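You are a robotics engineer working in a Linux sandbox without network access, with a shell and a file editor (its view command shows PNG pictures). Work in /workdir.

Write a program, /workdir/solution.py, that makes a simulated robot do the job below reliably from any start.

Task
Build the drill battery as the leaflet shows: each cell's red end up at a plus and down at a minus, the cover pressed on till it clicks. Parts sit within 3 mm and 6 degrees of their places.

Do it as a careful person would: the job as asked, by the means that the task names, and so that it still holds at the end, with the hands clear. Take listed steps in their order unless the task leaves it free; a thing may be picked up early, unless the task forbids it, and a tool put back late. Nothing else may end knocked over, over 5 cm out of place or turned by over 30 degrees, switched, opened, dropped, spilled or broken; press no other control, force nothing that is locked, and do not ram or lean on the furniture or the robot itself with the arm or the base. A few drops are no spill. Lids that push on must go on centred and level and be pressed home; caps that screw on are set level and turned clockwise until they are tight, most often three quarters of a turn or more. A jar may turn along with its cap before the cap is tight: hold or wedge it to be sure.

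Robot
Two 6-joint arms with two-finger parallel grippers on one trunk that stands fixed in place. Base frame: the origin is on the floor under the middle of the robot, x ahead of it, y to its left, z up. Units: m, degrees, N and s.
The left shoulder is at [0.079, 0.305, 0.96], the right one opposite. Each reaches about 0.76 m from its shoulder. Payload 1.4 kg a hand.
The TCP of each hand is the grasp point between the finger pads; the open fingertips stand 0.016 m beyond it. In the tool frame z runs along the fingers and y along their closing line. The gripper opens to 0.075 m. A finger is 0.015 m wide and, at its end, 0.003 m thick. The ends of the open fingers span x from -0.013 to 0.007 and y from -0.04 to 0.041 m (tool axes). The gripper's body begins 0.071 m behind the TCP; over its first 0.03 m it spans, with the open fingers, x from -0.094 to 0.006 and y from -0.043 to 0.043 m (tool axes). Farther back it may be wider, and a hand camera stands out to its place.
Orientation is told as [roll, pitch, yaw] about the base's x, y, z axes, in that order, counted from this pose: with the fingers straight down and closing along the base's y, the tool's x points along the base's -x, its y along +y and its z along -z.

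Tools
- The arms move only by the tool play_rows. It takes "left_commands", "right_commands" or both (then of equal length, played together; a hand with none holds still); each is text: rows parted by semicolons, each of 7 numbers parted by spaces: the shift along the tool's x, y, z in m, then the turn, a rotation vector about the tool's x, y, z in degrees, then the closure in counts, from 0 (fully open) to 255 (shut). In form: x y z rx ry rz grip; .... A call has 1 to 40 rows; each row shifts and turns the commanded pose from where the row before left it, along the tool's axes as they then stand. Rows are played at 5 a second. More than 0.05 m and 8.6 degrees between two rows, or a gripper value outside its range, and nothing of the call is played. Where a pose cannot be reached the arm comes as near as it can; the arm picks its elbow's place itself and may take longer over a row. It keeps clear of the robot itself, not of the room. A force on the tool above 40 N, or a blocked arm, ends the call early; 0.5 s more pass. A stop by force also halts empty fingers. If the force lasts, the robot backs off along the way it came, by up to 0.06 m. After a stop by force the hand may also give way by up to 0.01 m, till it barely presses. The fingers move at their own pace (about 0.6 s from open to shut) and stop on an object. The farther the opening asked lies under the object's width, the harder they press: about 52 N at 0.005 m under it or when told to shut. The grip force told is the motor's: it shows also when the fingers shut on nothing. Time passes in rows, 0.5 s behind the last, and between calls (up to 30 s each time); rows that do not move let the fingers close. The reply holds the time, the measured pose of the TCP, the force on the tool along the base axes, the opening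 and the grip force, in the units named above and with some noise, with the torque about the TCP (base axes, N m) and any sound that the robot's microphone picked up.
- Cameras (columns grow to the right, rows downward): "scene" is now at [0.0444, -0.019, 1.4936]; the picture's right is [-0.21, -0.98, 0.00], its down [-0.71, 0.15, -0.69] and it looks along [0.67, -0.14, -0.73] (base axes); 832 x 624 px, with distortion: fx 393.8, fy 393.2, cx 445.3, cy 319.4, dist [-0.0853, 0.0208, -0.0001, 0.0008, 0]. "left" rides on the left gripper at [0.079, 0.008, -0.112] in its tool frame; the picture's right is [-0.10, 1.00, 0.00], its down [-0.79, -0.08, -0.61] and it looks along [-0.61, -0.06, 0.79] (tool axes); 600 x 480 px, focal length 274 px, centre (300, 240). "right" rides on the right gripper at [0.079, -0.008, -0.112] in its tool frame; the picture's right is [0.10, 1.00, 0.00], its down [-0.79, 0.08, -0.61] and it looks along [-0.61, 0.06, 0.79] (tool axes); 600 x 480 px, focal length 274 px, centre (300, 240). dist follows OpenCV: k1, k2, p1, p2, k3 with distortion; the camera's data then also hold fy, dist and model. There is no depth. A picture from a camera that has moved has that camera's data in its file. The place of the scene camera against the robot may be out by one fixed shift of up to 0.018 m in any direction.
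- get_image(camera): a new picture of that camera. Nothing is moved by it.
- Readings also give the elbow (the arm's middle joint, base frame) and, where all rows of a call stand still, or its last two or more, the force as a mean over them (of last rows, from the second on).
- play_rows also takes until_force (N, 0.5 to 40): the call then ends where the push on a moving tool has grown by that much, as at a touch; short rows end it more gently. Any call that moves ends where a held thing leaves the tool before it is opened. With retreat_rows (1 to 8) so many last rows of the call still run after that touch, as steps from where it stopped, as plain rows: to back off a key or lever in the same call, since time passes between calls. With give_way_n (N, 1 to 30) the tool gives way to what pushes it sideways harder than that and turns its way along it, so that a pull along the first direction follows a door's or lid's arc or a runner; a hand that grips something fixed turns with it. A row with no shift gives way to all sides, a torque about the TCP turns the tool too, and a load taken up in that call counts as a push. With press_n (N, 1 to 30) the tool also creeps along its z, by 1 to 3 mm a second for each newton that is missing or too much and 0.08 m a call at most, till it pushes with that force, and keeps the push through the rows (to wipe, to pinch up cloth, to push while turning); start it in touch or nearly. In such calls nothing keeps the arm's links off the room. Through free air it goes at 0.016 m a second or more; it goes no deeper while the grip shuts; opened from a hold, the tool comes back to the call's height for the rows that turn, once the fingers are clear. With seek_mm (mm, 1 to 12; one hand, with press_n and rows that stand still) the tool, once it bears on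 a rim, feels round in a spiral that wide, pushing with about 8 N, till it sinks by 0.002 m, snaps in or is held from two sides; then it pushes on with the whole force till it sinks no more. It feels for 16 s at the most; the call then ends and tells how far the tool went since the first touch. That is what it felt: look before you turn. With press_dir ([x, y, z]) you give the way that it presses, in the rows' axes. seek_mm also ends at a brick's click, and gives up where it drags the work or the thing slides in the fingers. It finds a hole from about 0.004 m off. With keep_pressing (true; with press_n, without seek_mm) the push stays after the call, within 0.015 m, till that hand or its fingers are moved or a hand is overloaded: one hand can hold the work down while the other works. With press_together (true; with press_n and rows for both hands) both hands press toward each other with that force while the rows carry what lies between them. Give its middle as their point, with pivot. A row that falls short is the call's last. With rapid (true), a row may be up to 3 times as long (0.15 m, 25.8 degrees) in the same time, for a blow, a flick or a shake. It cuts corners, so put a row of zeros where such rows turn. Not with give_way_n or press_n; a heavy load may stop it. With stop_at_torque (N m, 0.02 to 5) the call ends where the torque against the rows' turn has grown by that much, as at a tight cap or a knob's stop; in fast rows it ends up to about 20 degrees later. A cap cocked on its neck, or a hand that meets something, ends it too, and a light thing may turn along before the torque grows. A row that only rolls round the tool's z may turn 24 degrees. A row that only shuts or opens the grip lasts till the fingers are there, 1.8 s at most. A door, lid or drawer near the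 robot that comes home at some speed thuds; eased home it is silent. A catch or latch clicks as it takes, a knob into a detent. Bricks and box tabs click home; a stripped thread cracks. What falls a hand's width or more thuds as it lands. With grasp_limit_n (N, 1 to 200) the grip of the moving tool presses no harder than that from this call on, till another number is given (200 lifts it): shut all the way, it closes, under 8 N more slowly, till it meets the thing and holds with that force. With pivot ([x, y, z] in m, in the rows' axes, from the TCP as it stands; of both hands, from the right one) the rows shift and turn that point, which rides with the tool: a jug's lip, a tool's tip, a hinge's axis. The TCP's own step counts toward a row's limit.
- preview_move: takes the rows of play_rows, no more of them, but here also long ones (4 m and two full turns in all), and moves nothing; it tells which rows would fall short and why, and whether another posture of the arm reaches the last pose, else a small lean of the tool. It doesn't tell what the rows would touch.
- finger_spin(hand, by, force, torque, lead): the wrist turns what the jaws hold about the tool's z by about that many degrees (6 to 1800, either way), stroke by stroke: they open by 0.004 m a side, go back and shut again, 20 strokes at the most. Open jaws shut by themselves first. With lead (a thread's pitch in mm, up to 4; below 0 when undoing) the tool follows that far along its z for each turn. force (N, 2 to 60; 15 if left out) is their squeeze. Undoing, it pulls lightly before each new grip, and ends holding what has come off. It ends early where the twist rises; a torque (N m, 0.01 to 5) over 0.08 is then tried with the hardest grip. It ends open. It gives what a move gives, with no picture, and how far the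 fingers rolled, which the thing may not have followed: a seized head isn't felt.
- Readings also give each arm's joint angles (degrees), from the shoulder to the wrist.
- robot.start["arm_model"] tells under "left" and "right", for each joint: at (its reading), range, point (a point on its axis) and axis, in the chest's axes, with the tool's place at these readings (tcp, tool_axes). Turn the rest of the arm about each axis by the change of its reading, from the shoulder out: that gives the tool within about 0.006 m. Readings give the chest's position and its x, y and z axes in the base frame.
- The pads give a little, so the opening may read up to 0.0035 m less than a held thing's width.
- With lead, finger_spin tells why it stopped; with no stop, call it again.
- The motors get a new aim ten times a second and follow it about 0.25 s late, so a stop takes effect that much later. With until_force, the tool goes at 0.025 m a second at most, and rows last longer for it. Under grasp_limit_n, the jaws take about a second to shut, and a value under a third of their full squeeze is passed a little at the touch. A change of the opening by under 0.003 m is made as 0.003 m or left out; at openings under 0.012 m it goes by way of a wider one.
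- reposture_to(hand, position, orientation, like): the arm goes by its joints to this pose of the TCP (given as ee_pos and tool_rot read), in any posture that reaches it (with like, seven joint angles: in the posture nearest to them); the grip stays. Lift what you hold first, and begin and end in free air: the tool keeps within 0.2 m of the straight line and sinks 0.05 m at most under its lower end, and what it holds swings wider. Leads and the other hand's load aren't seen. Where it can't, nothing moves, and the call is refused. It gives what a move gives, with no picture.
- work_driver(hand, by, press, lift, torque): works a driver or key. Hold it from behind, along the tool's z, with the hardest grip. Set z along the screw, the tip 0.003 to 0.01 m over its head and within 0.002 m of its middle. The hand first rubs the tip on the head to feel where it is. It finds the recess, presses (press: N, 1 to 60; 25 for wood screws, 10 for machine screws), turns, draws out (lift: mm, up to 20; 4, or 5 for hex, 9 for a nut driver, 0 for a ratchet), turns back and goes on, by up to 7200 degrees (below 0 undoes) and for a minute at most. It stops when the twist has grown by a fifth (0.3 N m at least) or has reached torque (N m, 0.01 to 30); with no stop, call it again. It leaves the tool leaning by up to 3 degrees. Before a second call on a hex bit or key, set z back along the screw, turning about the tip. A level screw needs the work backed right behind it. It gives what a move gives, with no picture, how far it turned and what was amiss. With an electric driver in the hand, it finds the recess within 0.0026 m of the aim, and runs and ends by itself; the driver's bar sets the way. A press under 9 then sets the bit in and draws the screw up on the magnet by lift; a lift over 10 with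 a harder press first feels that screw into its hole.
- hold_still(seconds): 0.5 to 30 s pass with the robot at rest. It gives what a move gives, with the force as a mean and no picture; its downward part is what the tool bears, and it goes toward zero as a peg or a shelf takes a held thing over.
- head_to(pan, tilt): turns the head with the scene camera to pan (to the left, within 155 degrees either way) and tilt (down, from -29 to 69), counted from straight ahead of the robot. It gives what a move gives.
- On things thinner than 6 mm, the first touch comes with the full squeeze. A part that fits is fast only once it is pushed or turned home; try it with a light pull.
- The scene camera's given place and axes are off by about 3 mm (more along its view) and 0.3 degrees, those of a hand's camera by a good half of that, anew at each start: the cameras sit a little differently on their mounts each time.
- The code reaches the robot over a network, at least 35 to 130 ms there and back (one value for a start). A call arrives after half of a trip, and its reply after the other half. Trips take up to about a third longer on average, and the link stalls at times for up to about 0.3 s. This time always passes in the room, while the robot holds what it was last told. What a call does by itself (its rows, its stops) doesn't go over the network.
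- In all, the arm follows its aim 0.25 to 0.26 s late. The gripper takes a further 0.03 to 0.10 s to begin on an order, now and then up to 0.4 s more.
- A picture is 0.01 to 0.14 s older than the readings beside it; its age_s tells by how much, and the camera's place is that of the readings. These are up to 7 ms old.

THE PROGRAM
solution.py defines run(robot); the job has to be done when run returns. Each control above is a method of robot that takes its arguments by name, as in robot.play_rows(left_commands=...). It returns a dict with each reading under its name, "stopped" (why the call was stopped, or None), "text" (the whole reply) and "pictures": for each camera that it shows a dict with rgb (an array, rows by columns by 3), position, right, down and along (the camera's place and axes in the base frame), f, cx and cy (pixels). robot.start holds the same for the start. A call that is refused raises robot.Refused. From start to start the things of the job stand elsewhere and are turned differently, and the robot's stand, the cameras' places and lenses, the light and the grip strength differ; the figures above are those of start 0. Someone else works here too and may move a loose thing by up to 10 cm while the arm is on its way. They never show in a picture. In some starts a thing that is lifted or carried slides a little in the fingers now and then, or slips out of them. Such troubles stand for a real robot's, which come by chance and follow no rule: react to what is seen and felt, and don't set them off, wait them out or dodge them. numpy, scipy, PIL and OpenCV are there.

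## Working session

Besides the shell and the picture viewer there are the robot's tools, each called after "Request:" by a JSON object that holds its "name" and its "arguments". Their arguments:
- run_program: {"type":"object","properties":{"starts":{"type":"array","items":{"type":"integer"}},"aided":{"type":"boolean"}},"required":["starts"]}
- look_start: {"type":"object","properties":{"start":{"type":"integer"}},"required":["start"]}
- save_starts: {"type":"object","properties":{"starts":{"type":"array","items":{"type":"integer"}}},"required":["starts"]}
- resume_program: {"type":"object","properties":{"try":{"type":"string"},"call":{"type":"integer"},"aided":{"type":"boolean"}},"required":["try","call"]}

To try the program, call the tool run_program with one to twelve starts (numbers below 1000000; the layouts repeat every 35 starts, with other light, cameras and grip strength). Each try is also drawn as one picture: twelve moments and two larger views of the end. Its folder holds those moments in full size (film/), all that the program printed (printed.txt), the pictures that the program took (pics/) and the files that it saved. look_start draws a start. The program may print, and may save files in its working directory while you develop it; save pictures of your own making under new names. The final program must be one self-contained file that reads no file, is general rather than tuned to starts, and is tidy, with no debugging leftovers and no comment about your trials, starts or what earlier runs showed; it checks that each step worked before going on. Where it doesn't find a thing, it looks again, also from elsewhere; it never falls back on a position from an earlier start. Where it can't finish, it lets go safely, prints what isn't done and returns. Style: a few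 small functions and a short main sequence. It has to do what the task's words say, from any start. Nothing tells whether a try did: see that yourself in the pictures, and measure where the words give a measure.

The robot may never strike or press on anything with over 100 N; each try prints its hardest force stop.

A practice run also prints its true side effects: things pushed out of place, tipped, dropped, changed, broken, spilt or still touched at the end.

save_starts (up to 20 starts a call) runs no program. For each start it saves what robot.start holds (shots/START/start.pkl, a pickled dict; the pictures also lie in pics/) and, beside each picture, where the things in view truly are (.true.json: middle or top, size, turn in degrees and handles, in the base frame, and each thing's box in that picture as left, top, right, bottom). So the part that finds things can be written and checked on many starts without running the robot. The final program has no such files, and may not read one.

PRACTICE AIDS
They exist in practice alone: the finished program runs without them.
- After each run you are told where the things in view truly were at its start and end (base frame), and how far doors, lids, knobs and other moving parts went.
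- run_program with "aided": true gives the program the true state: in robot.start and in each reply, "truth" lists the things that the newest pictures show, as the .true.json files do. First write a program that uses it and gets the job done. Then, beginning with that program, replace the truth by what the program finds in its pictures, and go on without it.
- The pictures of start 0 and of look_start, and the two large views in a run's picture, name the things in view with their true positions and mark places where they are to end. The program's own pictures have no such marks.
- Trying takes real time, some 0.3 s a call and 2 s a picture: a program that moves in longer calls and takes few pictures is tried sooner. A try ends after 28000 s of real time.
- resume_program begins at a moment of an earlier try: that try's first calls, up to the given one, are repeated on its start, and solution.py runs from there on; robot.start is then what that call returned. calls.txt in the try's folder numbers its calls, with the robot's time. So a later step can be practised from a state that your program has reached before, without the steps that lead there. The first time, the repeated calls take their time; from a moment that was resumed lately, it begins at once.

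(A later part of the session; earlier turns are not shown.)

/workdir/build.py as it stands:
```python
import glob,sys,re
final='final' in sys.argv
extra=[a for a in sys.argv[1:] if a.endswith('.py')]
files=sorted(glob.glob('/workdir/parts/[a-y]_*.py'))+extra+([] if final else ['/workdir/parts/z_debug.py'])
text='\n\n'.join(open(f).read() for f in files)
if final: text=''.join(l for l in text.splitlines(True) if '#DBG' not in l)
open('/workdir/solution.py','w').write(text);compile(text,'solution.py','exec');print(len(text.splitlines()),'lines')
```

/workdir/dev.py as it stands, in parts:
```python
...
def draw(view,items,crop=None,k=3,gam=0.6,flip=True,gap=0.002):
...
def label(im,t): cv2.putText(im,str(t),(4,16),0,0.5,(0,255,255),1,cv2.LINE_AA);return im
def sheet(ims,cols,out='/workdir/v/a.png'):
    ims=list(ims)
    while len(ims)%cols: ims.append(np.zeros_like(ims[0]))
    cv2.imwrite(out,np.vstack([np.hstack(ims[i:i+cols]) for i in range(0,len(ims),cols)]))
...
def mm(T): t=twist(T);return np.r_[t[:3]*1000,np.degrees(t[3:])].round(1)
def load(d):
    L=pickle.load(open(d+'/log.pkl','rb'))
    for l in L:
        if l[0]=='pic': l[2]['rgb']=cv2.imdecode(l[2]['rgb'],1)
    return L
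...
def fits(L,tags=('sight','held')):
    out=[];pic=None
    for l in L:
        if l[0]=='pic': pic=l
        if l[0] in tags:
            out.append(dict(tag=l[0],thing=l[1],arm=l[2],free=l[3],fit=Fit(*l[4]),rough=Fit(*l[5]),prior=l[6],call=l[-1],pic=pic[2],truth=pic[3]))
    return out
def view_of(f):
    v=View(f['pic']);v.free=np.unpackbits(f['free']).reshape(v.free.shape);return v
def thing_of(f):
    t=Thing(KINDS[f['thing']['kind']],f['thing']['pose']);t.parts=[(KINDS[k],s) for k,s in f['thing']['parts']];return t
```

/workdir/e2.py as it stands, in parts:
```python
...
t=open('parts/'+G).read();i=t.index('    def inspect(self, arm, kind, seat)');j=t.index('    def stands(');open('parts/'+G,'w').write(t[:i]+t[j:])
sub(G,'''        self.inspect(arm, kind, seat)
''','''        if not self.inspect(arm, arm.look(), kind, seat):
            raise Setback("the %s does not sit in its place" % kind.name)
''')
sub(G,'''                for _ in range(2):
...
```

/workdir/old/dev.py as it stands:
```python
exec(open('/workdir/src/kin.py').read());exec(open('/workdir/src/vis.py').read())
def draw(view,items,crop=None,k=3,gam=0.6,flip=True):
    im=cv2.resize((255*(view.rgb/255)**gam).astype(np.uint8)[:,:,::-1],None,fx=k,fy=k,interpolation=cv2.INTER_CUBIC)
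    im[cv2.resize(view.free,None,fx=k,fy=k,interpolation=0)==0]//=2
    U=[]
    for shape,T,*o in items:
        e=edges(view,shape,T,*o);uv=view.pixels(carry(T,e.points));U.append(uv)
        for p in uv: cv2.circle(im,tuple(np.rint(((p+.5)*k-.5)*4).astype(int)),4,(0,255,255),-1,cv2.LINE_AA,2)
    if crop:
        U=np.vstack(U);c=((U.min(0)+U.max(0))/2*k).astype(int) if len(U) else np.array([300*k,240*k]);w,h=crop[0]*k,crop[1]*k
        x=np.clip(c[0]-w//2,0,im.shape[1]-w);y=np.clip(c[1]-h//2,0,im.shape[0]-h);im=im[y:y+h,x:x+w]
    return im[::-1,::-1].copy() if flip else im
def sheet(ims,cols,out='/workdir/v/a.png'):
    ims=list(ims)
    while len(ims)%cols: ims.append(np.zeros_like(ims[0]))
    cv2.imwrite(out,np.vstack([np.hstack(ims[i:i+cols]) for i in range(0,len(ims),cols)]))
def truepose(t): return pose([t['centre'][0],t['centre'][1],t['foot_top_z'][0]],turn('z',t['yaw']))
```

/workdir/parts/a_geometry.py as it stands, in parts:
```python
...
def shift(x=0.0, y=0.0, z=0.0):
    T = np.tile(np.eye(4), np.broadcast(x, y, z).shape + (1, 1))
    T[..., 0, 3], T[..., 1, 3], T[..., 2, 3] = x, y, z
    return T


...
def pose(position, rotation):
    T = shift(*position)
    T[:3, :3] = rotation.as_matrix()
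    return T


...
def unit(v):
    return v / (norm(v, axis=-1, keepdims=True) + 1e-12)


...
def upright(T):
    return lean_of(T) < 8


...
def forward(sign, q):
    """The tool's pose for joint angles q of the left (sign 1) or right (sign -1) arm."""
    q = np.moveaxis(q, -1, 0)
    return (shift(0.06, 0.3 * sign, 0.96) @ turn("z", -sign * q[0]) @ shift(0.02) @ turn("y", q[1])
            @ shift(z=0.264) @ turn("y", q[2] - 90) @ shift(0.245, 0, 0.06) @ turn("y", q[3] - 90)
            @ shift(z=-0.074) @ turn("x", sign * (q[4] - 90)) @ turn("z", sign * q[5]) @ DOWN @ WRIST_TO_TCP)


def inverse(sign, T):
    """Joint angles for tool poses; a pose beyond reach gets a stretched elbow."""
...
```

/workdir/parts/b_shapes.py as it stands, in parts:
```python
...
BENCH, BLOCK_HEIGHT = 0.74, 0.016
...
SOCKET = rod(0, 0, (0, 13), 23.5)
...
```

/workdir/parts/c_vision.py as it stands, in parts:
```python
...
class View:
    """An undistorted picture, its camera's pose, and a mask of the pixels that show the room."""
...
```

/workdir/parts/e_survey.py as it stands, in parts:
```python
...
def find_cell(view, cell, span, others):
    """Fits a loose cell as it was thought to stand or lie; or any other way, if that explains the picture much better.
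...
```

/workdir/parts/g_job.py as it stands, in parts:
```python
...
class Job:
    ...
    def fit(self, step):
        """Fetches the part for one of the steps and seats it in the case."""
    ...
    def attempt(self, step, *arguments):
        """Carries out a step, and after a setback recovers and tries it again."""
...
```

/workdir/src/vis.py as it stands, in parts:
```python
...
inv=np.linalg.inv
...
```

View /workdir/v/a.png

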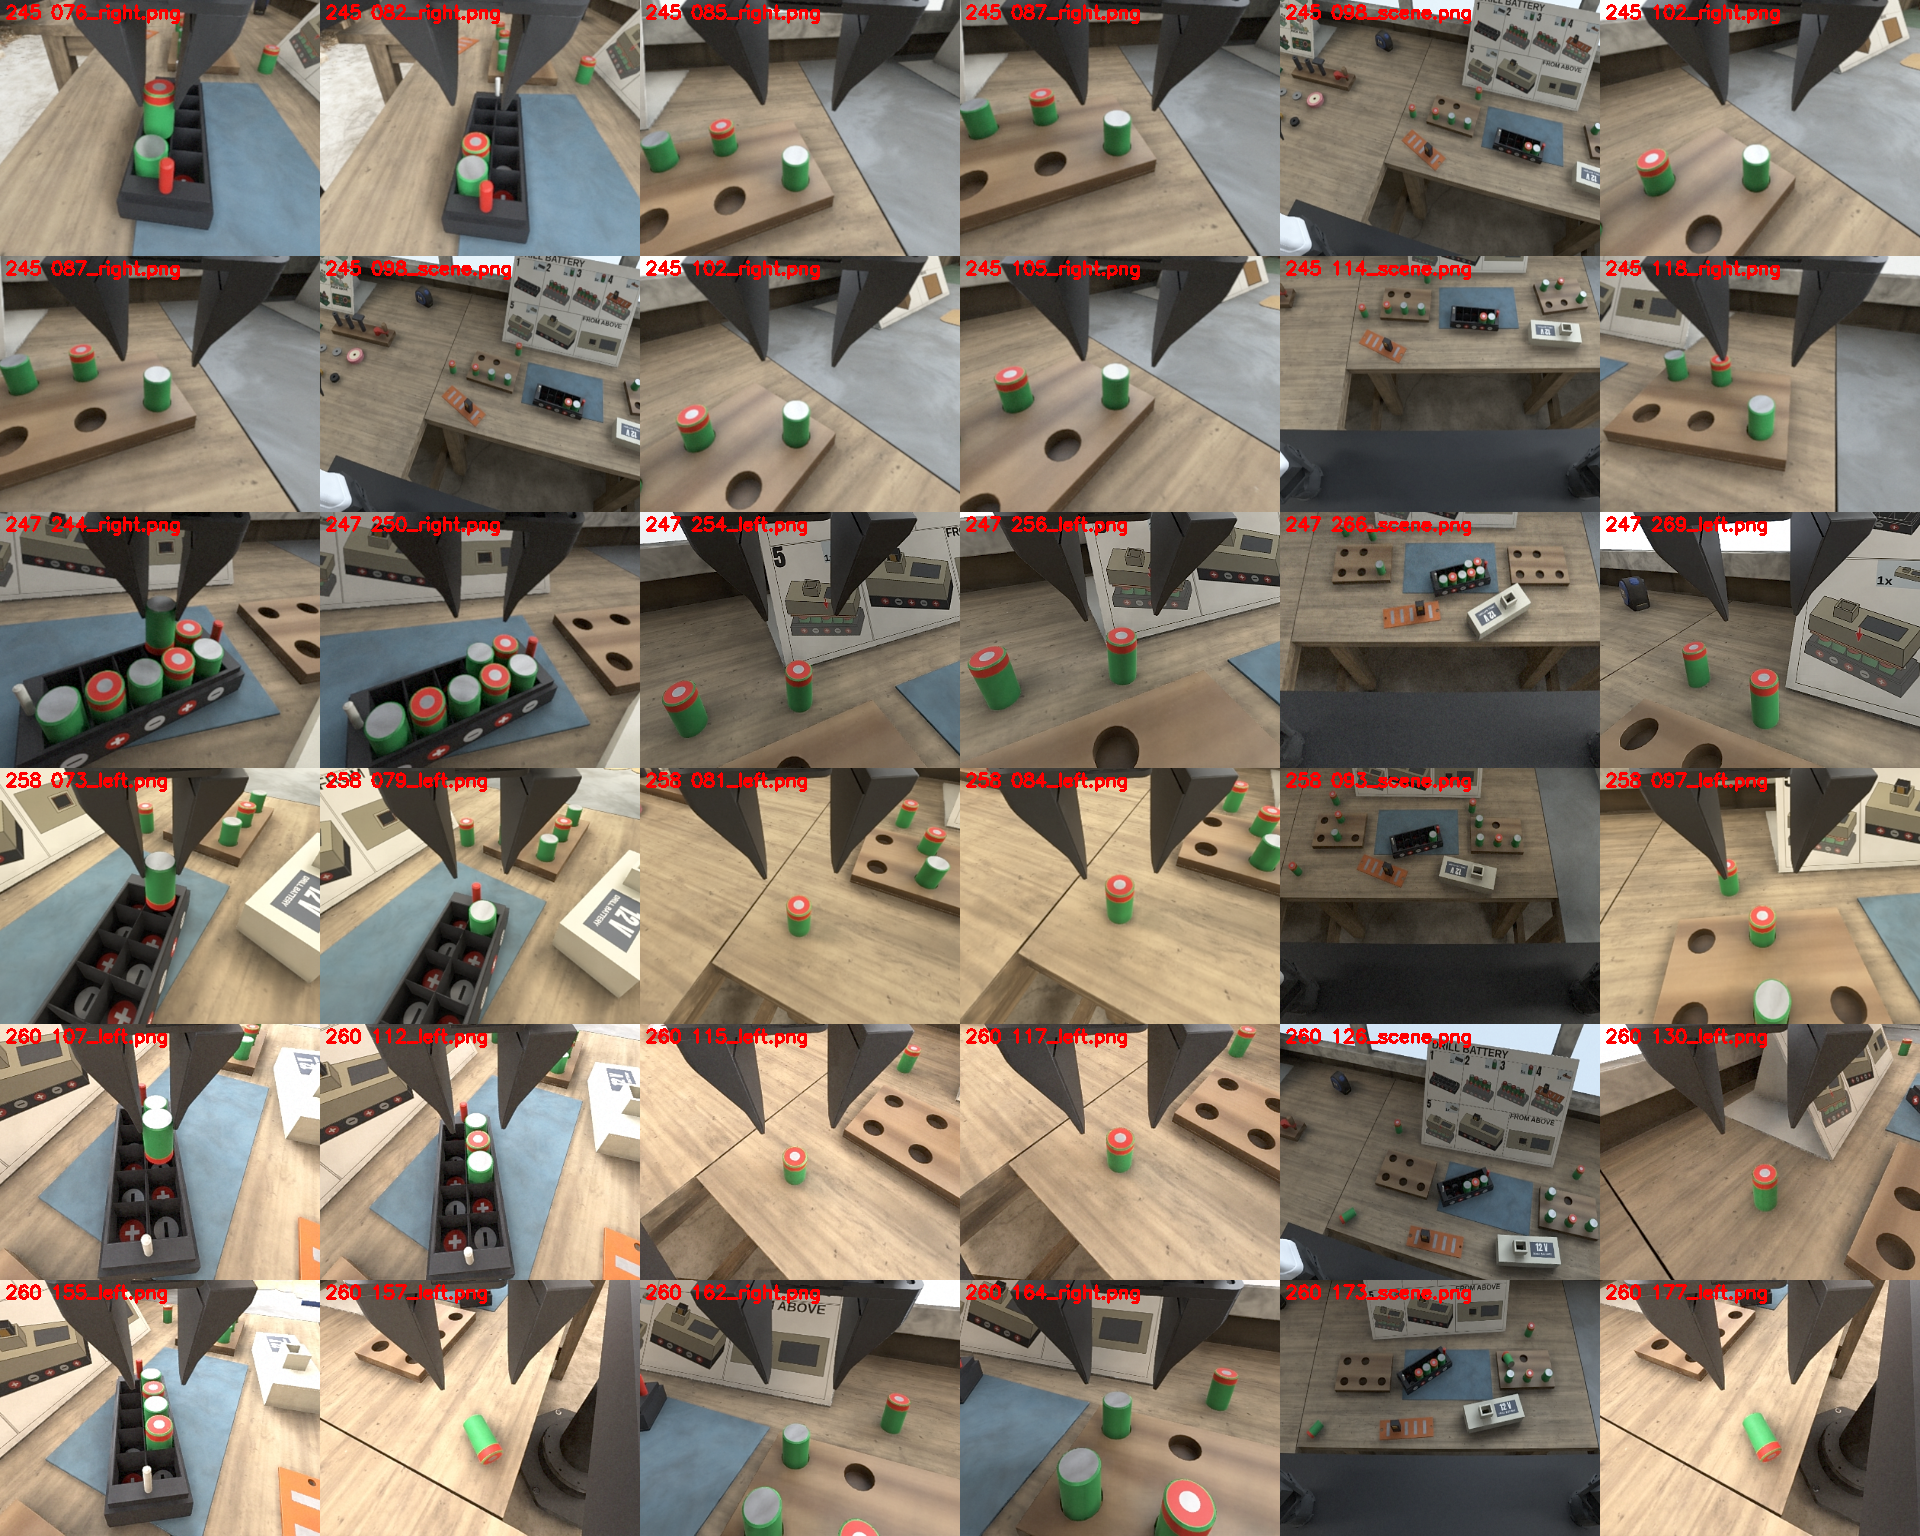

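```bash
cd /workdir && cat > x_few.py <<'E'
def run(robot):
    job=Job(robot)
    job.attempt(job.survey);job.attempt(job.get_bearings);job.attempt(job.place_case)
    for step in range(4): job.attempt(job.fit,step)
    job.attempt(job.park,job.arms)
E
python build.py x_few.py
```

```text
1561 lines
```

Request:
{"name": "run_program", "arguments": {"starts": [245], "aided": true}}

```text
start 245: the program ran to its end; ended at 200 s after 113 calls; force stops 0; side effects: none; picture: runs/037_start245/film.png
truly, at the start (base frame, m): battery case middle [0.506, -0.1, 0.771], turned 85.0 degrees; battery cell middle [0.534, 0.181, 0.765], turned 86.0 degrees; battery cell middle [0.531, 0.126, 0.765], turned 86.0 degrees; battery cell middle [0.527, 0.071, 0.765], turned 86.0 degrees; battery cell middle [0.53, 0.261, 0.761], turned -23.0 degrees; battery cell middle [0.656, 0.057, 0.761], turned 54.0 degrees; battery cell middle [0.555, -0.353, 0.765], turned 99.0 degrees; battery cell middle [0.614, -0.344, 0.765], turned 99.0 degrees; battery cell middle [0.623, -0.398, 0.765], turned 99.0 degrees; link board middle [0.425, 0.192, 0.765], turned 65.0 degrees; battery cover middle [0.451, -0.348, 0.77], turned 85.0 degrees; small grindstone middle [0.49, 0.625, 0.748], turned -90.0 degrees; hand crank middle [0.59, 0.561, 0.79], turned 90.0 degrees; cell block middle [0.593, -0.403, 0.748], turned -81.0 degrees; cell block middle [0.56, 0.124, 0.748], turned -94.0 degrees; peg block middle [0.59, 0.65, 0.758], turned -90.0 degrees
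truly, at the end (base frame, m): battery case middle [0.506, -0.1, 0.771], turned 85.0 degrees; battery cell middle [0.534, 0.181, 0.765], turned 86.0 degrees; battery cell middle [0.531, 0.126, 0.765], turned 86.0 degrees; battery cell middle [0.527, 0.071, 0.765], turned 86.0 degrees; battery cell middle [0.53, 0.261, 0.761], turned -23.0 degrees; battery cell middle [0.656, 0.057, 0.761], turned 54.0 degrees; battery cell middle [0.489, -0.148, 0.768], turned 51.0 degrees; battery cell middle [0.491, -0.124, 0.768], turned -157.0 degrees; battery cell middle [0.493, -0.098, 0.768], turned 78.0 degrees; battery cell middle [0.614, -0.344, 0.765], turned 98.0 degrees; battery cell middle [0.495, -0.074, 0.768], turned -148.0 degrees; link board middle [0.425, 0.192, 0.765], turned 65.0 degrees; battery cover middle [0.451, -0.348, 0.77], turned 85.0 degrees; punch box middle [0.33, -0.69, 0.748], turned -4.0 degrees; small grindstone middle [0.49, 0.625, 0.748], turned -90.0 degrees; brown mailer left inner wall middle [0.348, -0.792, 0.741], turned to -0.0 degrees (shut 90.0, open 0.0)
truly, parts that move: brown mailer left inner wall turns from 90 (shut) to 0 (open) degrees: -0 at the start, -0 to -0 on the way, -0 at the end; brown mailer left wall top turns from 90 (shut) to 0 (open) degrees: -0 at the start, -0 to -0 on the way, -0 at the end
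```

```bash
cd /workdir && cp old/v27/solution_final.py solution.py; cut -c1-260 runs/037_start245/notes.txt | grep -v "rough\|chart\|aim\|travel"; python - <<'E'
import cv2,numpy as np,glob,json
d='runs/035_start245/pics/'
fs=['085_right','087_right','102_right','105_right','118_right']
print(sorted(f[-13:] for f in glob.glob(d+'1[12]*png')))
for f in fs: 
    j=json.load(open(d+f+'.json'));print(f,{k:j[k] for k in j if k in('position','along','age_s')})
E
```

```text
[4 9] survey 0 [('case', [502.0, -101.0]), (' board', [422.0, 192.0]), ('cover', [449.0, -353.0]), ('eaflet', [687.0, -87.0]), ('mat', [554.0, -119.0]), (' block', [591.0, -407.0]), (' block', [557.0, 122.0]), ('end up', [650.0, 56.0]), ('d down', [615.0, -349
[7 21] sight  board 0.44 [-3.5 -7.1  3.  -2.7  1.7  1.3]
[9 25] sight case 0.74 [-2.2 -0.6  1.9 -0.6  0.6 -1.2]
[9 25] errors left [ 0.1   0.44  0.1   2.11  1.98 -0.48  6.74 -6.63 -0.61  0.05 -0.13 -0.08]
[13 37] sight cover 0.89 [ 9.   3.4  1.   1.5 -1.1 -0.7]
[15 40] sight case 0.58 [-1.3 -2.4  0.2  0.8 -1.4  0.4]
[15 40] errors right [ 0.12  0.03 -0.07 -1.43  1.27 -0.87 -6.68 -0.59 -0.81  0.13  0.1  -0.04]
[18 48] survey 0 [('case', [501.0, -101.0]), (' board', [420.0, 192.0]), ('cover', [448.0, -353.0]), ('eaflet', [687.0, -87.0]), ('mat', [554.0, -118.0]), (' block', [592.0, -407.0]), (' block', [556.0, 123.0]), ('end up', [622.0, -402.0]), ('d down', [613.0, 
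[18 48] == take cell with its red end down right cost 0.8 0.022 tilt 20 [ 555.4 -357.6  742.     0.     0.     0. ] [ 485.3 -149.8  762.8    0.     0.   -48.5]
[21 62] sight d down 0.61 [-3.1  0.2  2.5 -0.   0.  -0. ]
[23 64] sight d down 0.65 [-1.  -0.3  0.3 -0.   0.   0. ]
[24 65] reach [ 0.2 -0.9 -1.6  0.  -0.1  0. ]
[24 65] grasp [ 0.2 -0.9 -1.6  0.  -0.1  0. ]
[25 67] width 0.0211
[27 69] held d down 0.56 [ 0.3 -0.1  0.3 -0.2  0.1  0. ]
[29 74] held d down 0.52 [-0.  -0.1  0.1 -0.1 -0.  -0. ]
[29 74] sight case 0.60 [ 0.5 -3.7  1.2 -0.3 -0.5 -0.1]
[31 77] held d down 0.51 [ 0.  -0.1 -0.  -0.2 -0.  -0. ]
[31 77] sight case 0.57 [-0.1 -0.3 -0.2 -0.   0.   0.1]
[33 80] edge 0.043 OK [-2.  -2.1 31.9 -0.7  0.2 -0.2] [0.6, 0.4, 3.7]
[34 80] held d down 0.47 [ 0.1 -0.   0.  -0.1 -0.1 -0. ]
[34 80] sight case 0.57 [ 0.7 -0.4 -0.3 -0.   0.1  0.1]
[37 83] held d down 0.47 [ 0.1 -0.   0.  -0.1 -0.2 -0. ]
[37 83] sight case 0.58 [-0.4 -0.3  0.5 -0.   0.  -0.2]
[39 87] edge 0.0258 OK [-1.7 -0.6 15.4 -0.6  0.1 -1.7] [0.7, 0.0, 3.5]
[42 89] sight case 0.56 [-0.4  0.2 -0.4  0.   0.  -0.1]
[42 89] inspect d down [0.81 0.33 0.5  0.23]
[42 89] == take cell with its red end up right cost 0.6 0.022 tilt 20 [ 561.7 -413.   742.    -0.    -0.   -15. ] [ 490.5 -124.5  762.8   -0.    -0.    86.8]
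[44 94] sight end up 0.72 [ 0.2  2.1  0.4 -0.   0.1 -0. ]
[46 96] sight end up 0.71 [-0.3  0.1  0.5 -0.1  0.1 -0. ]
[47 98] reach [ 0.8 -0.3 -0.   0.1  0.  -0. ]
[47 98] grasp [ 0.8 -0.3 -0.   0.1  0.  -0. ]
[48 99] width 0.0211
[50 100] held end up 0.56 [-2.3 -0.3  1.2  0.2  0.5 -0. ]
[52 106] held end up 0.63 [ 0.1 -0.2 -0.3 -0.3  0.4  0. ]
[52 106] sight case 0.69 [-2.2 -4.9 -0.7  0.5  0.5 -0.2]
[54 109] held end up 0.61 [ 0.1 -0.1 -0.2 -0.1  0.2  0. ]
[54 109] sight case 0.68 [-0.6  0.2  0.3  0.  -0.1  0.1]
[56 113] edge 0.043 OK [-1.4 -0.4 32.6  0.2  0.5  0.1] [0.6, 0.6, 3.2]
[57 113] held end up 0.64 [ 0.  -0.  -0.1 -0.   0.1  0. ]
[57 113] sight case 0.68 [ 0.5  0.3  0.1  0.  -0.1  0. ]
[59 114] held end up 0.63 [ 0.  -0.  -0.1 -0.1  0.1  0. ]
[59 114] sight case 0.68 [-0.1 -0.4  0.5  0.  -0.1  0.1]
[61 117] edge 0.0258 OK [-1.7  0.6 15.3  0.4  0.9  2.3] [1.0, 0.3, 3.7]
[64 120] sight case 0.66 [ 0.9  0.8 -0.9 -0.1 -0.2  0. ]
[64 120] inspect end up [0.82 0.35 0.59 0.31]
[64 120] == take cell with its red end down right cost 0.7 0.022 tilt 25 [ 570.9 -468.9  742.    -0.    -0.   -15. ] [496.5 -99.9 762.4   0.2  -0.2  87.3]
[66 126] free 0.36 against 0.47, lean 4
[66 126] sight d down 0.47 [-5.6  0.2  5.2 -0.  -0.   0. ]
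[68 129] free 0.35 against 0.52, lean 4
[68 129] sight d down 0.52 [-3.3  2.   1.2 -0.  -0.  -0. ]
[69 133] reach [ 0.  -0.8 -0.9  0.2 -0.1 -0.1]
[69 133] grasp [ 0.  -0.8 -0.9  0.2 -0.1 -0.1]
[70 134] width 0.0207
[72 136] held d down 0.58 [ 5.4 -1.  -4.3 -0.2 -0.  -0. ]
[74 141] held d down 0.49 [ 0.   0.1 -0.1  0.2  0.1 -0. ]
[74 141] sight case 0.66 [-0.8  4.1  1.3 -0.   0.6  0. ]
[76 144] held d down 0.47 [ 0.1 -0.   0.  -0.   0.  -0. ]
[76 144] sight case 0.69 [ 0.7 -0.3 -0.3  0.  -0.   0. ]
[78 148] edge 0.043 OK [-0.3 -3.9 32.4 -0.8  0.5 -0.3] [0.7, 1.7, 2.9]
[79 148] held d down 0.45 [ 0.1 -0.  -0.1  0.1  0.   0. ]
[79 148] sight case 0.71 [-1.8 -1.  -0.5  0.   0.  -0.2]
[81 150] held d down 0.41 [0.1 0.  0.  0.  0.  0. ]
[81 150] sight case 0.73 [ 0.2 -0.5  0.6  0.   0.  -0.1]
[83 154] edge 0.0258 OK [-2.  -0.4 14.1  0.1  0.5 -2. ] [1.3, 1.1, 3.0]
[86 156] sight case 0.67 [-0.3  1.1 -0.4  0.1 -0.2  0.1]
[86 156] inspect d down [0.86 0.18 0.53 0.02]
[86 156] == take cell with its red end up right cost 0.9 0.022 tilt 30 [ 622.2 -402.   742.    -0.    -0.   -30. ] [494.3 -76.4 762.8   0.1   0.1  87.2]
[88 162] sight end up 0.70 [ 0.  -1.1  0.8 -0.1  0.   0. ]
[90 163] sight end up 0.68 [-0.7  0.8  0.2 -0.1  0.  -0. ]
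[91 165] reach [-2.  -1.1 -0.1 -0.  -0.   0.2]
[91 165] grasp [-2.  -1.1 -0.1 -0.  -0.   0.2]
[92 166] width 0.0211
[94 168] held end up 0.52 [-1.5 -1.4  0.8 -0.3  0.2  0. ]
[96 175] held end up 0.67 [ 0.2  0.2 -0.2  0.2  0.2 -0. ]
[96 175] sight case 0.72 [-0.8 -8.   0.3 -1.2  0.2 -0.1]
[98 178] held end up 0.61 [ 0.  -0.1 -0.  -0.   0.  -0. ]
[98 178] sight case 0.69 [-0.2  0.4 -0.1  0.   0.   0. ]
[100 182] edge 0.043 OK [-2.3  2.2 32.8  0.3  0.5  0.1] [0.3, -0.4, 3.8]
[101 182] held end up 0.64 [ 0.1 -0.  -0.1 -0.1  0.1  0. ]
[101 182] sight case 0.70 [ 1.   1.2 -0.3 -0.  -0.   0.2]
[104 185] held end up 0.66 [ 0.  -0.  -0.1  0.   0.1 -0. ]
[104 185] sight case 0.73 [-0.1 -0.3  0.4 -0.  -0.   0.1]
[107 187] held end up 0.64 [ 0.   0.  -0.1  0.   0.1 -0. ]
[107 187] sight case 0.72 [-0.1 -0.2 -0.1 -0.   0.   0. ]
[109 190] edge 0.0258 OK [-1.8  0.3 14.7  1.5  1.1 -2.9] [-1.0, 0.4, 2.9]
[112 193] sight case 0.69 [-0.7 -0.4 -0.1 -0.1 -0.  -0. ]
[112 193] inspect end up [0.8  0.41 0.47 0.32]
['114_scene.png', '118_right.png', '120_right.png', '124_right.png', '127_right.png', '129_right.png']
085_right {'position': [0.4515, -0.4398, 0.9202], 'along': [0.861, -0.1785, -0.4764], 'age_s': 0.075}
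087_right {'position': [0.4423, -0.4364, 0.8929], 'along': [0.8578, -0.1752, -0.4832], 'age_s': 0.09}
102_right {'position': [0.4819, -0.3812, 0.9187], 'along': [0.6549, -0.5826, -0.4813], 'age_s': 0.09}
105_right {'position': [0.4738, -0.3727, 0.8931], 'along': [0.6448, -0.5839, -0.4933], 'age_s': 0.068}
118_right {'position': [0.4517, -0.4982, 0.9158], 'along': [0.8373, 0.2896, -0.4637], 'age_s': 0.085}
```

```bash
cd /workdir && cat parts/c_vision.py && cat > t83.py <<'E'
from dev import *
F=[f for f in fits(load('runs/037_start245')) if f['tag']=='sight' and 'cell' in f['thing']['kind']]
ims=[]
for f in F:
    v=view_of(f);t=thing_of(f)
    ims.append(label(draw(v,[(t.kind.shape+[SOCKET],f['fit'].pose)],(70,90),6),'%d %.2f'%(f['call'],f['fit'].score)))
sheet(ims,4)
E
python t83.py
```

```text
# ---------------------------------------------------------------- fitting shapes to pictures

Edges = namedtuple("Edges", "points tangents change")
Fit = namedtuple("Fit", "pose score")
GAMMA = 2.2


def ranked(fits):
    return sorted(fits, key=lambda fit: -fit.score)


def camera_pose(picture):
    return pose(picture["position"], Rotation.from_matrix(np.c_[picture["right"], picture["down"], picture["along"]]))


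class View:
    """An undistorted picture, its camera's pose, and a mask of the pixels that show the room."""

    def __init__(self, picture):
        self.pose = camera_pose(picture)
        self.focal = np.array([picture["f"], picture.get("fy", picture["f"])])
        self.centre = np.array([picture["cx"], picture["cy"]]) - 0.5
        lens = np.vstack([np.c_[np.diag(self.focal), self.centre], [0, 0, 1]])
        rgb = np.ascontiguousarray(picture["rgb"])
        self.rgb = cv2.undistort(rgb, lens, np.array(picture.get("dist", np.zeros(5)))).astype(np.float32)
        self.free = np.pad(np.ones(np.array(rgb.shape[:2]) - 8, np.uint8), 4)

    def pixels(self, points):
        return points[..., :2] / np.maximum(points[..., 2:], 1e-3) * self.focal + self.centre

    def rays(self, uv):
        return unit(np.concatenate([(uv - self.centre) / self.focal, np.ones_like(uv[..., :1])], -1))

    def without(self, T, clouds):
        """The same view, with the hull of each cloud of points (at pose T in the base frame) masked out."""
        view = copy(self)
        view.free = self.free.copy()
        for points in clouds:
            hull = cv2.convexHull(np.rint(self.pixels(carry(inv(self.pose) @ T, points))).astype(np.int32))
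            cv2.fillConvexPoly(view.free, hull, 0)
            cv2.polylines(view.free, [hull], True, 0, 5)
        return view

    def on_level(self, uv, z):
        """The point at height z that shows at a pixel."""
        ray = self.pose[:3, :3] @ self.rays(np.asarray(uv, float))
        return self.pose[:3, 3] + ray * (z - self.pose[2, 3]) / min(ray[2], -0.01)


def lookup(image, uv):
    u, v = np.moveaxis(np.rint(uv).astype(int), -1, 0)
    return image[v.clip(0, image.shape[0] - 1), u.clip(0, image.shape[1] - 1)]


def cast(solids, rays):
    """Distance to, and shaded colour of, the first solid on each ray from the origin."""
    depth, colour = np.full(len(rays), np.inf), np.tile(np.array(WOOD, float), (len(rays), 1))
    for solid in solids:
        eye, way = inv(solid.frame)[:3, 3], rays @ solid.frame[:3, :3] + 1e-12
        a, b = (-solid.half - eye) / way, (solid.half - eye) / way
        near, far = np.minimum(a, b), np.maximum(a, b)
        if solid.round:
            flat = (way[:, :2] ** 2).sum(1)
            middle = -way[:, :2] @ eye[:2] / flat
            square = middle ** 2 - (eye[:2] @ eye[:2] - solid.half[0] ** 2) / flat
            chord = np.sqrt(np.abs(square)) * np.sign(square)
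            near[:, :2], far[:, :2] = (middle - chord)[:, None], (middle + chord)[:, None]
        t = near.max(1)
        hit = (t < far.min(1)) & (t > 0) & (t < depth)
        depth[hit] = t[hit]
        colour[hit] = np.outer(np.where((near[hit, 2] == t[hit]) | solid.round, 1, 0.6), solid.colour)
    return depth, colour


def outline(solid, eye, gap):
    """Points along a solid's edges as seen from eye, and the edges' directions there."""
    def line(a, b):
        count = int(norm(b - a) / gap + 0.37)
        return a + np.outer((np.arange(count) + 0.5) / max(count, 1), b - a), np.tile(unit(b - a), (count, 1))

    half, thick = solid.half, solid.half[2] > 2e-4
    if solid.round:
        angles = np.linspace(0, 2 * np.pi, int(2 * np.pi * half[0] / gap) + 2, endpoint=False)
        ring = np.c_[np.cos(angles), np.sin(angles), 0 * angles]
        parts = [(half * (ring + [0, 0, end]), np.cross([0, 0, 1], ring)) for end in ((1, -1) if thick else (0,))]
        x, y, _ = carry(inv(solid.frame), [eye])[0]
        for a in np.arctan2(y, x) + np.array([1, -1]) * np.arccos(half[0] / max(np.hypot(x, y), half[0])):
            parts.append(line(half * [np.cos(a), np.sin(a), -1], half * [np.cos(a), np.sin(a), 1]))
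    else:
        ends = [(np.roll([-1, u, v], k), np.roll([1, u, v], k)) for k, u, v in product(range(3), (1, -1), (1, -1))]
        parts = [line(half * a, half * b) for a, b in ends if thick or a[2] > 0]
    points, tangents = (np.vstack(column) for column in zip(*parts))
    return carry(solid.frame, points), tangents @ solid.frame[:3, :3].T


def project(view, T, points, tangents):
    """The pixels of edge points, and the edges' normals in the picture."""
    uv = view.pixels(carry(T, points))
    along = unit(view.pixels(carry(T, points + 1e-4 * tangents)) - uv)
    return uv, np.c_[-along[:, 1], along[:, 0]]


def visible_edges(view, shape, T, others, gap):
    """The shape's edge points that show at pose T (camera frame), with the change of colour across each."""
    points, tangents = (np.vstack(column) for column in zip(*[outline(s, inv(T)[:3, 3], gap) for s in shape]))
    uv, normal = project(view, T, points, tangents)
    seen, solids = carry(T, points), placed(shape, T) + list(others)
    i = np.flatnonzero((lookup(view.free, uv) > 0) & (seen[:, 2] > 0.02))
    i = i[cast(solids, unit(seen[i]))[0] > norm(seen[i], axis=1) - 4e-4]
    across = uv[i] + np.array([-1.8, -0.3, 0.3, 1.8])[:, None, None] * normal[i]
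    colour = cast(solids, view.rays(across).reshape(-1, 3))[1].reshape(4, -1, 3)
    steps = np.diff(np.log(colour + 20), axis=0)
    keep = (np.abs(steps[::2]).max((0, 2)) < 0.5) & (colour.min((0, 2)) > 0) & (norm(steps[1], axis=1) > 0.4)
    change = steps[1][keep]
    hue = change - change.mean(1, keepdims=True)
    return Edges(points[i[keep]], tangents[i[keep]], np.where(norm(hue, axis=1, keepdims=True) > 0.5, hue, change))


def find_edges(view, edges, T, reach):
    """For each edge point, where along its normal the picture's edge lies, and how plain it is."""
    uv, normal = project(view, T, edges.points, edges.tangents)
    steps = np.arange(-reach - 2, reach + 2.01, 0.5)
    grid, along = uv[:, None] + steps[:, None] * normal[:, None], (normal[:, ::-1] * [1, -1])[:, None]
    rgb = np.mean([cv2.remap(view.rgb, np.float32(grid + k * along), None, cv2.INTER_CUBIC)
                   for k in (-1.2, 0, 1.2)], 0).clip(0)
    profile = np.einsum("nsc,nc->ns", np.log(rgb + 20), unit(edges.change))
    rise, rows = profile[:, 6:-2] - profile[:, 2:-6], np.arange(len(uv))
    best = np.argmax(np.minimum(rise, 0.6) * (1 - 0.5 * (steps[4:-4] / reach) ** 2) + 0.05 * rise, 1)
    light = 1000 * (rgb / 255) ** GAMMA
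    light -= light.mean(2, keepdims=True) * (np.abs(edges.change.sum(1)) < 1e-6)[:, None, None]
    for _ in range(3):
        window = light[rows[:, None], best[:, None] + np.arange(9)]
        gain = np.einsum("nsc,nc->ns", np.diff(window, axis=1), unit(window[:, 7] - window[:, 1]))
        gain = np.maximum(gain - 0.25 * gain.max(1, keepdims=True), 0) + 1e-6
        exact = best + gain @ (np.arange(8) - 3.5) / gain.sum(1)
        best = np.rint(exact).astype(int).clip(0, rise.shape[1] - 1)
    plain = (rise[rows, best] / np.clip(0.5 * norm(edges.change, axis=1), 0.3, 0.5)).clip(0, 1)
    return uv + (exact / 2 - reach)[:, None] * normal, normal, plain


def refine(view, shape, T, prior, slack, others=(), gap=0.002, reaches=(6, 4, 3, 2, 2)):
    """Pulls pose T (camera frame) onto the picture's edges; the score is the share of edges found."""
    stiffness = 1 / np.array(slack) ** 2
    for k, reach in enumerate(reaches):
        if k % 2 == 0:
            edges = visible_edges(view, shape, T, others, gap)
        if len(edges.points) < 40:
            return Fit(T, 0.0)
        goal, normal, plain = find_edges(view, edges, T, reach)
        for scale in (reach / 2, reach / 3, reach / 5):
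            trials = np.array([T] + [T @ untwist(1e-5 * step) for step in np.eye(6)])
            misses = ((goal - view.pixels(carry(trials, edges.points))) * normal).sum(-1)
            slopes, weight = (misses[0] - misses[1:]) / 1e-5, plain ** 2 / (1 + (misses[0] / scale) ** 2) ** 2
            pull = slopes @ (weight * misses[0]) + stiffness * twist(inv(T) @ prior)
            T = T @ untwist(np.linalg.solve(slopes * weight @ slopes.T + np.diag(stiffness), pull))
    return Fit(T, float(np.mean(plain * np.exp(-(misses[0] / 0.9) ** 2))))


def tones(rgb):
    """Logarithmic colours, in which hue counts for more than brightness."""
    logs = cv2.GaussianBlur(np.log((np.float32(rgb) + 20) / 100), (0, 0), 0.7)
    return logs - 0.5 * logs.mean(2, keepdims=True)


def correlation(picture, free, drawing, drawn):
    """How like a drawing is to each part of a picture, where the masks free and drawn are both set."""
    def total(a, b):
        return cv2.matchTemplate(np.float32(a), np.float32(b), cv2.TM_CCORR)

    a, b, count = picture * free[..., None], drawing * drawn[..., None], total(free, drawn) + 1e-3
    sums = np.array([[total(a[..., c], drawn), total(free, b[..., c])] for c in range(3)]) / np.sqrt(count.clip(1))
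    squares = np.array([total((a * a).sum(2), drawn), total(free, (b * b).sum(2))]) - (sums ** 2).sum(0)
    common = total(a, b) - sums.prod(1).sum(0)
    return common * np.sqrt(count.clip(0) / (drawn.sum() + 1) / squares.clip(0.01).prod(0))


def match(view, shape, guesses, span, step):
    """Draws the shape at each guess (camera frame) and slides that over the picture by up to span pixels."""
    reach, points, fits = int(span / step) + 1, corners(shape), []
    rgb, free = (cv2.resize(image, None, fx=1 / step, fy=1 / step, interpolation=cv2.INTER_AREA)
                 for image in (view.rgb, view.free))
    picture, free = np.pad(tones(rgb), [[reach] * 2, [reach] * 2, [0, 0]]), np.pad(free, reach)
    for T in guesses:
        uv = view.pixels(carry(T, points)) / step
        (left, top), (right, bottom) = np.clip([uv.min(0) - 2, uv.max(0) + 3], 0, rgb.shape[1::-1]).astype(int)
        if min(right - left, bottom - top) < 5:
            continue
        grid = (np.dstack(np.meshgrid(np.arange(left, right), np.arange(top, bottom))) + 0.5) * step - 0.5
        depth, colour = cast(placed(shape, T), view.rays(grid.reshape(-1, 2)))
        colour[colour.max(1) == 0] = WOOD
        drawn = cv2.dilate(np.uint8(depth < np.inf).reshape(grid.shape[:2]), np.ones((5, 5)))
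        window = np.s_[top:bottom + 2 * reach, left:right + 2 * reach]
        scores = correlation(picture[window], free[window], tones(colour.reshape(*drawn.shape, 3)), drawn)
        _, score, _, where = cv2.minMaxLoc(scores)
        old, new = view.rays(grid.mean((0, 1)) + np.array([[reach, reach], where]) * step - reach * step)
        fits.append(Fit(untwist(np.r_[0, 0, 0, np.cross(old, new)]) @ T, score))
    if not fits:
        raise Setback("a part is out of sight")
    return ranked(fits)


def likeness(view, shape, T, points):
    """How well the shape at T (camera frame) explains the picture round the given points of it."""
    uv = view.pixels(carry(T, points))
    grid = np.dstack(np.meshgrid(*[np.arange(low, high) for low, high in zip(uv.min(0), uv.max(0))]))
    drawing = cast(placed(shape, T), view.rays(grid.reshape(-1, 2)))[1].reshape(*grid.shape[:2], 3)
    free = lookup(view.free, grid)
    return correlation(tones(lookup(view.rgb, grid)), free, tones(drawing), free)[0, 0]
```

View /workdir/v/a.png

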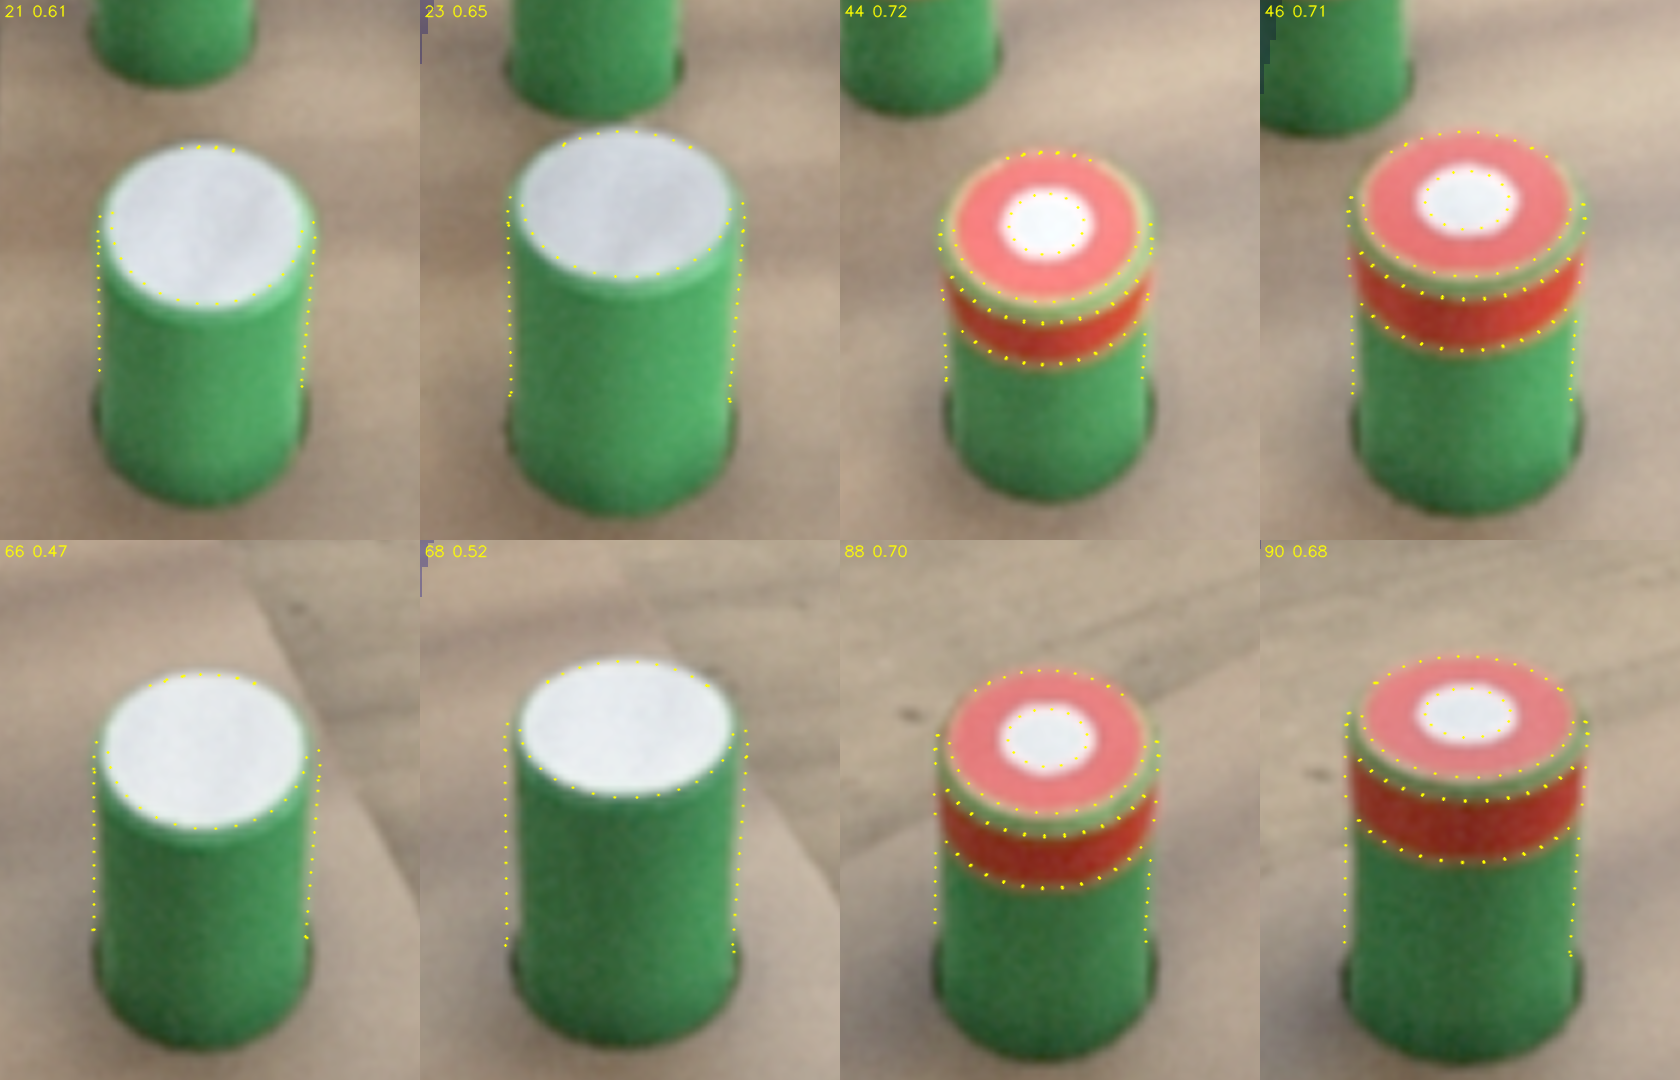

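```bash
cd /workdir && cat > t84.py <<'E'
from dev import *
R=[]
for r in sorted(glob.glob('runs/0[23]*')):
    if not os.path.exists(r+'/log.pkl'): continue
    try: L=pickle.load(open(r+'/log.pkl','rb'))
    except Exception as e: continue
    F=fits(L)
    for a,b in zip(F,F[1:]):
        if a['tag']=='sight' and b['tag']=='held' and 'cell' in a['thing']['kind'] and upright(a['thing']['pose']) and a['thing']['pose'][2,3]<BENCH+0.015 and b['call']-a['call']<9:
            A=a['arm'];s=1 if A['side']=='left' else -1;e=b['arm']['errors']
            cam=shift(*e[6:9])@forward(s,A['q']+e[:6])@shift(*e[9:])@A['mount']
            W=cam@a['fit'].pose
            if not upright(W): continue
            top=(W@shift(z=0.038))[:3,3];ray=unit(top-cam[:3,3])
            d=(inv(b['prior'])@b['fit'].pose@shift(z=0.038))[:3,3]-[0,0,0.038];d=W[:3,:3]@d
            R.append(((top[2]-0.038-BENCH-0.002)*1000,d@ray*1000,d[2]*1000,a['fit'].score,'down' in a['thing']['kind'],int(r[5:8]),int(r.split('start')[1]),a['call']))
R=np.array(R);np.save('v/R.npy',R);print(len(R))
for k in (0,1):
    S=R[R[:,4]==k];print('down' if k else 'up',len(S),'resid z',np.percentile(S[:,0],[1,10,50,90,99]).round(1),'along ray',np.percentile(S[:,1],[1,10,50,90,99]).round(1),'corr',np.corrcoef(S[:,0],S[:,1])[0,1].round(2),'slope',np.polyfit(S[:,0],S[:,1],1).round(2))
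print(R[np.argsort(-np.abs(R[:,0]))[:20]].round(1))
print(R[np.argsort(-np.abs(R[:,1]))[:12]].round(1))
E
python t84.py
```

```text
756
up 383 resid z [-7.3 -5.5 -2.3  1.4  3.3] along ray [-5.4 -3.6 -2.  -0.7  1.1] corr 0.4 slope [ 0.19 -1.67]
down 373 resid z [-0.8  0.7  2.3  4.6  6.4] along ray [-3.8 -1.3  0.5  1.9  4. ] corr 0.52 slope [ 0.5 -0.8]
[[ -8.4  -6.1   2.4   0.7   0.   27.   74.  261. ]
 [ -8.1  -5.    2.2   0.7   0.   24.   39.  247. ]
 [ -7.6  -5.5   4.    0.8   0.   26.   85.  224. ]
 [ -7.4  -4.9   2.1   0.8   0.   24.   39.  189. ]
 [ -7.2  -6.3   3.1   0.7   0.   33.  144.  204. ]
 [ -7.2  -6.2   3.1   0.7   0.   27.   74.  209. ]
 [ -7.2  -2.6   1.    0.8   0.   20.    9.  280. ]
 [ -7.1   2.3  -2.1   0.6   0.   33.  144.  252. ]
 [ -7.1  -2.9   2.4   0.8   0.   25.   50.  199. ]
 [ -7.1  -5.    2.3   0.7   0.   30.  109.  244. ]
 [ -7.1  -4.4   3.1   0.8   0.   29.  120.   96. ]
 [ -6.9  -4.1   3.    0.8   0.   27.   85.   97. ]
 [ -6.8  -1.8   1.1   0.8   0.   25.   44.  160. ]
 [ -6.8  -4.7   3.7   0.8   0.   29.  120.   49. ]
 [  6.6   1.3  -1.4   0.7   1.   26.   84.  260. ]
 [ -6.6   0.2   0.7   0.6   0.   30.  109.  303. ]
 [  6.5   2.3  -0.8   0.6   1.   33.  143.  330. ]
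 [  6.5   2.   -1.5   0.7   1.   32.   57.  241. ]
 [ -6.4   1.2  -0.7   0.6   0.   32.   22.  279. ]
 [  6.4  -0.8  -0.1   0.6   1.   25.   49.  270. ]]
[[  6.3   6.8  -4.3   0.5   1.   37.  245.   68. ]
 [  2.   -6.4   3.6   0.6   1.   20.   10.  149. ]
 [ -7.2  -6.3   3.1   0.7   0.   33.  144.  204. ]
 [ -7.2  -6.2   3.1   0.7   0.   27.   74.  209. ]
 [ -8.4  -6.1   2.4   0.7   0.   27.   74.  261. ]
 [ -7.6  -5.5   4.    0.8   0.   26.   85.  224. ]
 [  0.3  -5.4   3.7   0.6   1.   30.  106.  432. ]
 [  6.1   5.4  -3.2   0.5   1.   29.   81.   43. ]
 [ -6.2  -5.4   3.4   0.8   0.   24.   37.  267. ]
 [ -8.1  -5.    2.2   0.7   0.   24.   39.  247. ]
 [  4.7   5.   -1.1   0.5   1.   29.   86.  153. ]
 [ -7.1  -5.    2.3   0.7   0.   30.  109.  244. ]]
```

```bash
cd /workdir && cat > t85.py <<'E'
from dev import *
R=np.load('v/R.npy')
for k in (0,0.25,0.4,0.5,0.75):
    e=R[:,1]-k*R[:,0]/0.72;print(k,'mean %.2f sd %.2f'%(e.mean(),e.std()),np.percentile(e,[0,1,99,100]).round(1))
F=[f for f in fits(load('runs/037_start245')) if f['tag']=='sight' and f['call']==66][0]
A=F['arm'];e=A['errors'];ims=[]
for n in ('085','087','102','105','118','120'):
    j=json.load(open('runs/035_start245/pics/%s_right.json'%n));j['rgb']=cv2.imread('runs/035_start245/pics/%s_right.png'%n)[:,:,::-1]
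    v=View(j);q=inverse(-1,v.pose@inv(A['mount']))
    v.pose=shift(*e[6:9])@forward(-1,q+e[:6])@shift(*e[9:])@A['mount']
    t=thing_of(F);fit=find_cell(v,t,40,[]);W=v.pose@fit.pose
    print(n,'%.2f'%fit.score,mm(W),mm(t.pose)[:3])
    ims.append(label(draw(v,[(t.kind.shape+[SOCKET],fit.pose)],(70,90),4),n))
sheet(ims,6)
E
python t85.py
```

```text
0 mean -0.84 sd 1.84 [-6.4 -5.   3.4  6.8]
0.25 mean -0.90 sd 1.34 [-7.1 -4.1  2.7  4.8]
0.4 mean -0.94 sd 1.39 [-7.5 -4.3  3.   6.3]
0.5 mean -0.96 sd 1.58 [-7.8 -4.7  3.5  7.3]
0.75 mean -1.02 sd 2.35 [-8.5 -5.9  5.4  9.7]
085 0.44 [ 561.  -467.6  749.4   -0.    -0.   -15. ] [ 570.9 -468.9  742. ]
087 0.45 [ 560.9 -465.5  750.    -0.    -0.   -15. ] [ 570.9 -468.9  742. ]
102 0.45 [ 565.8 -461.9  746.6   -0.    -0.   -15. ] [ 570.9 -468.9  742. ]
105 0.41 [ 563.1 -457.   751.3   -0.    -0.   -15. ] [ 570.9 -468.9  742. ]
118 0.61 [ 572.3 -466.6  741.8   -0.     0.   -15. ] [ 570.9 -468.9  742. ]
120 0.62 [ 569.9 -470.   742.4   -0.     0.   -15. ] [ 570.9 -468.9  742. ]
```

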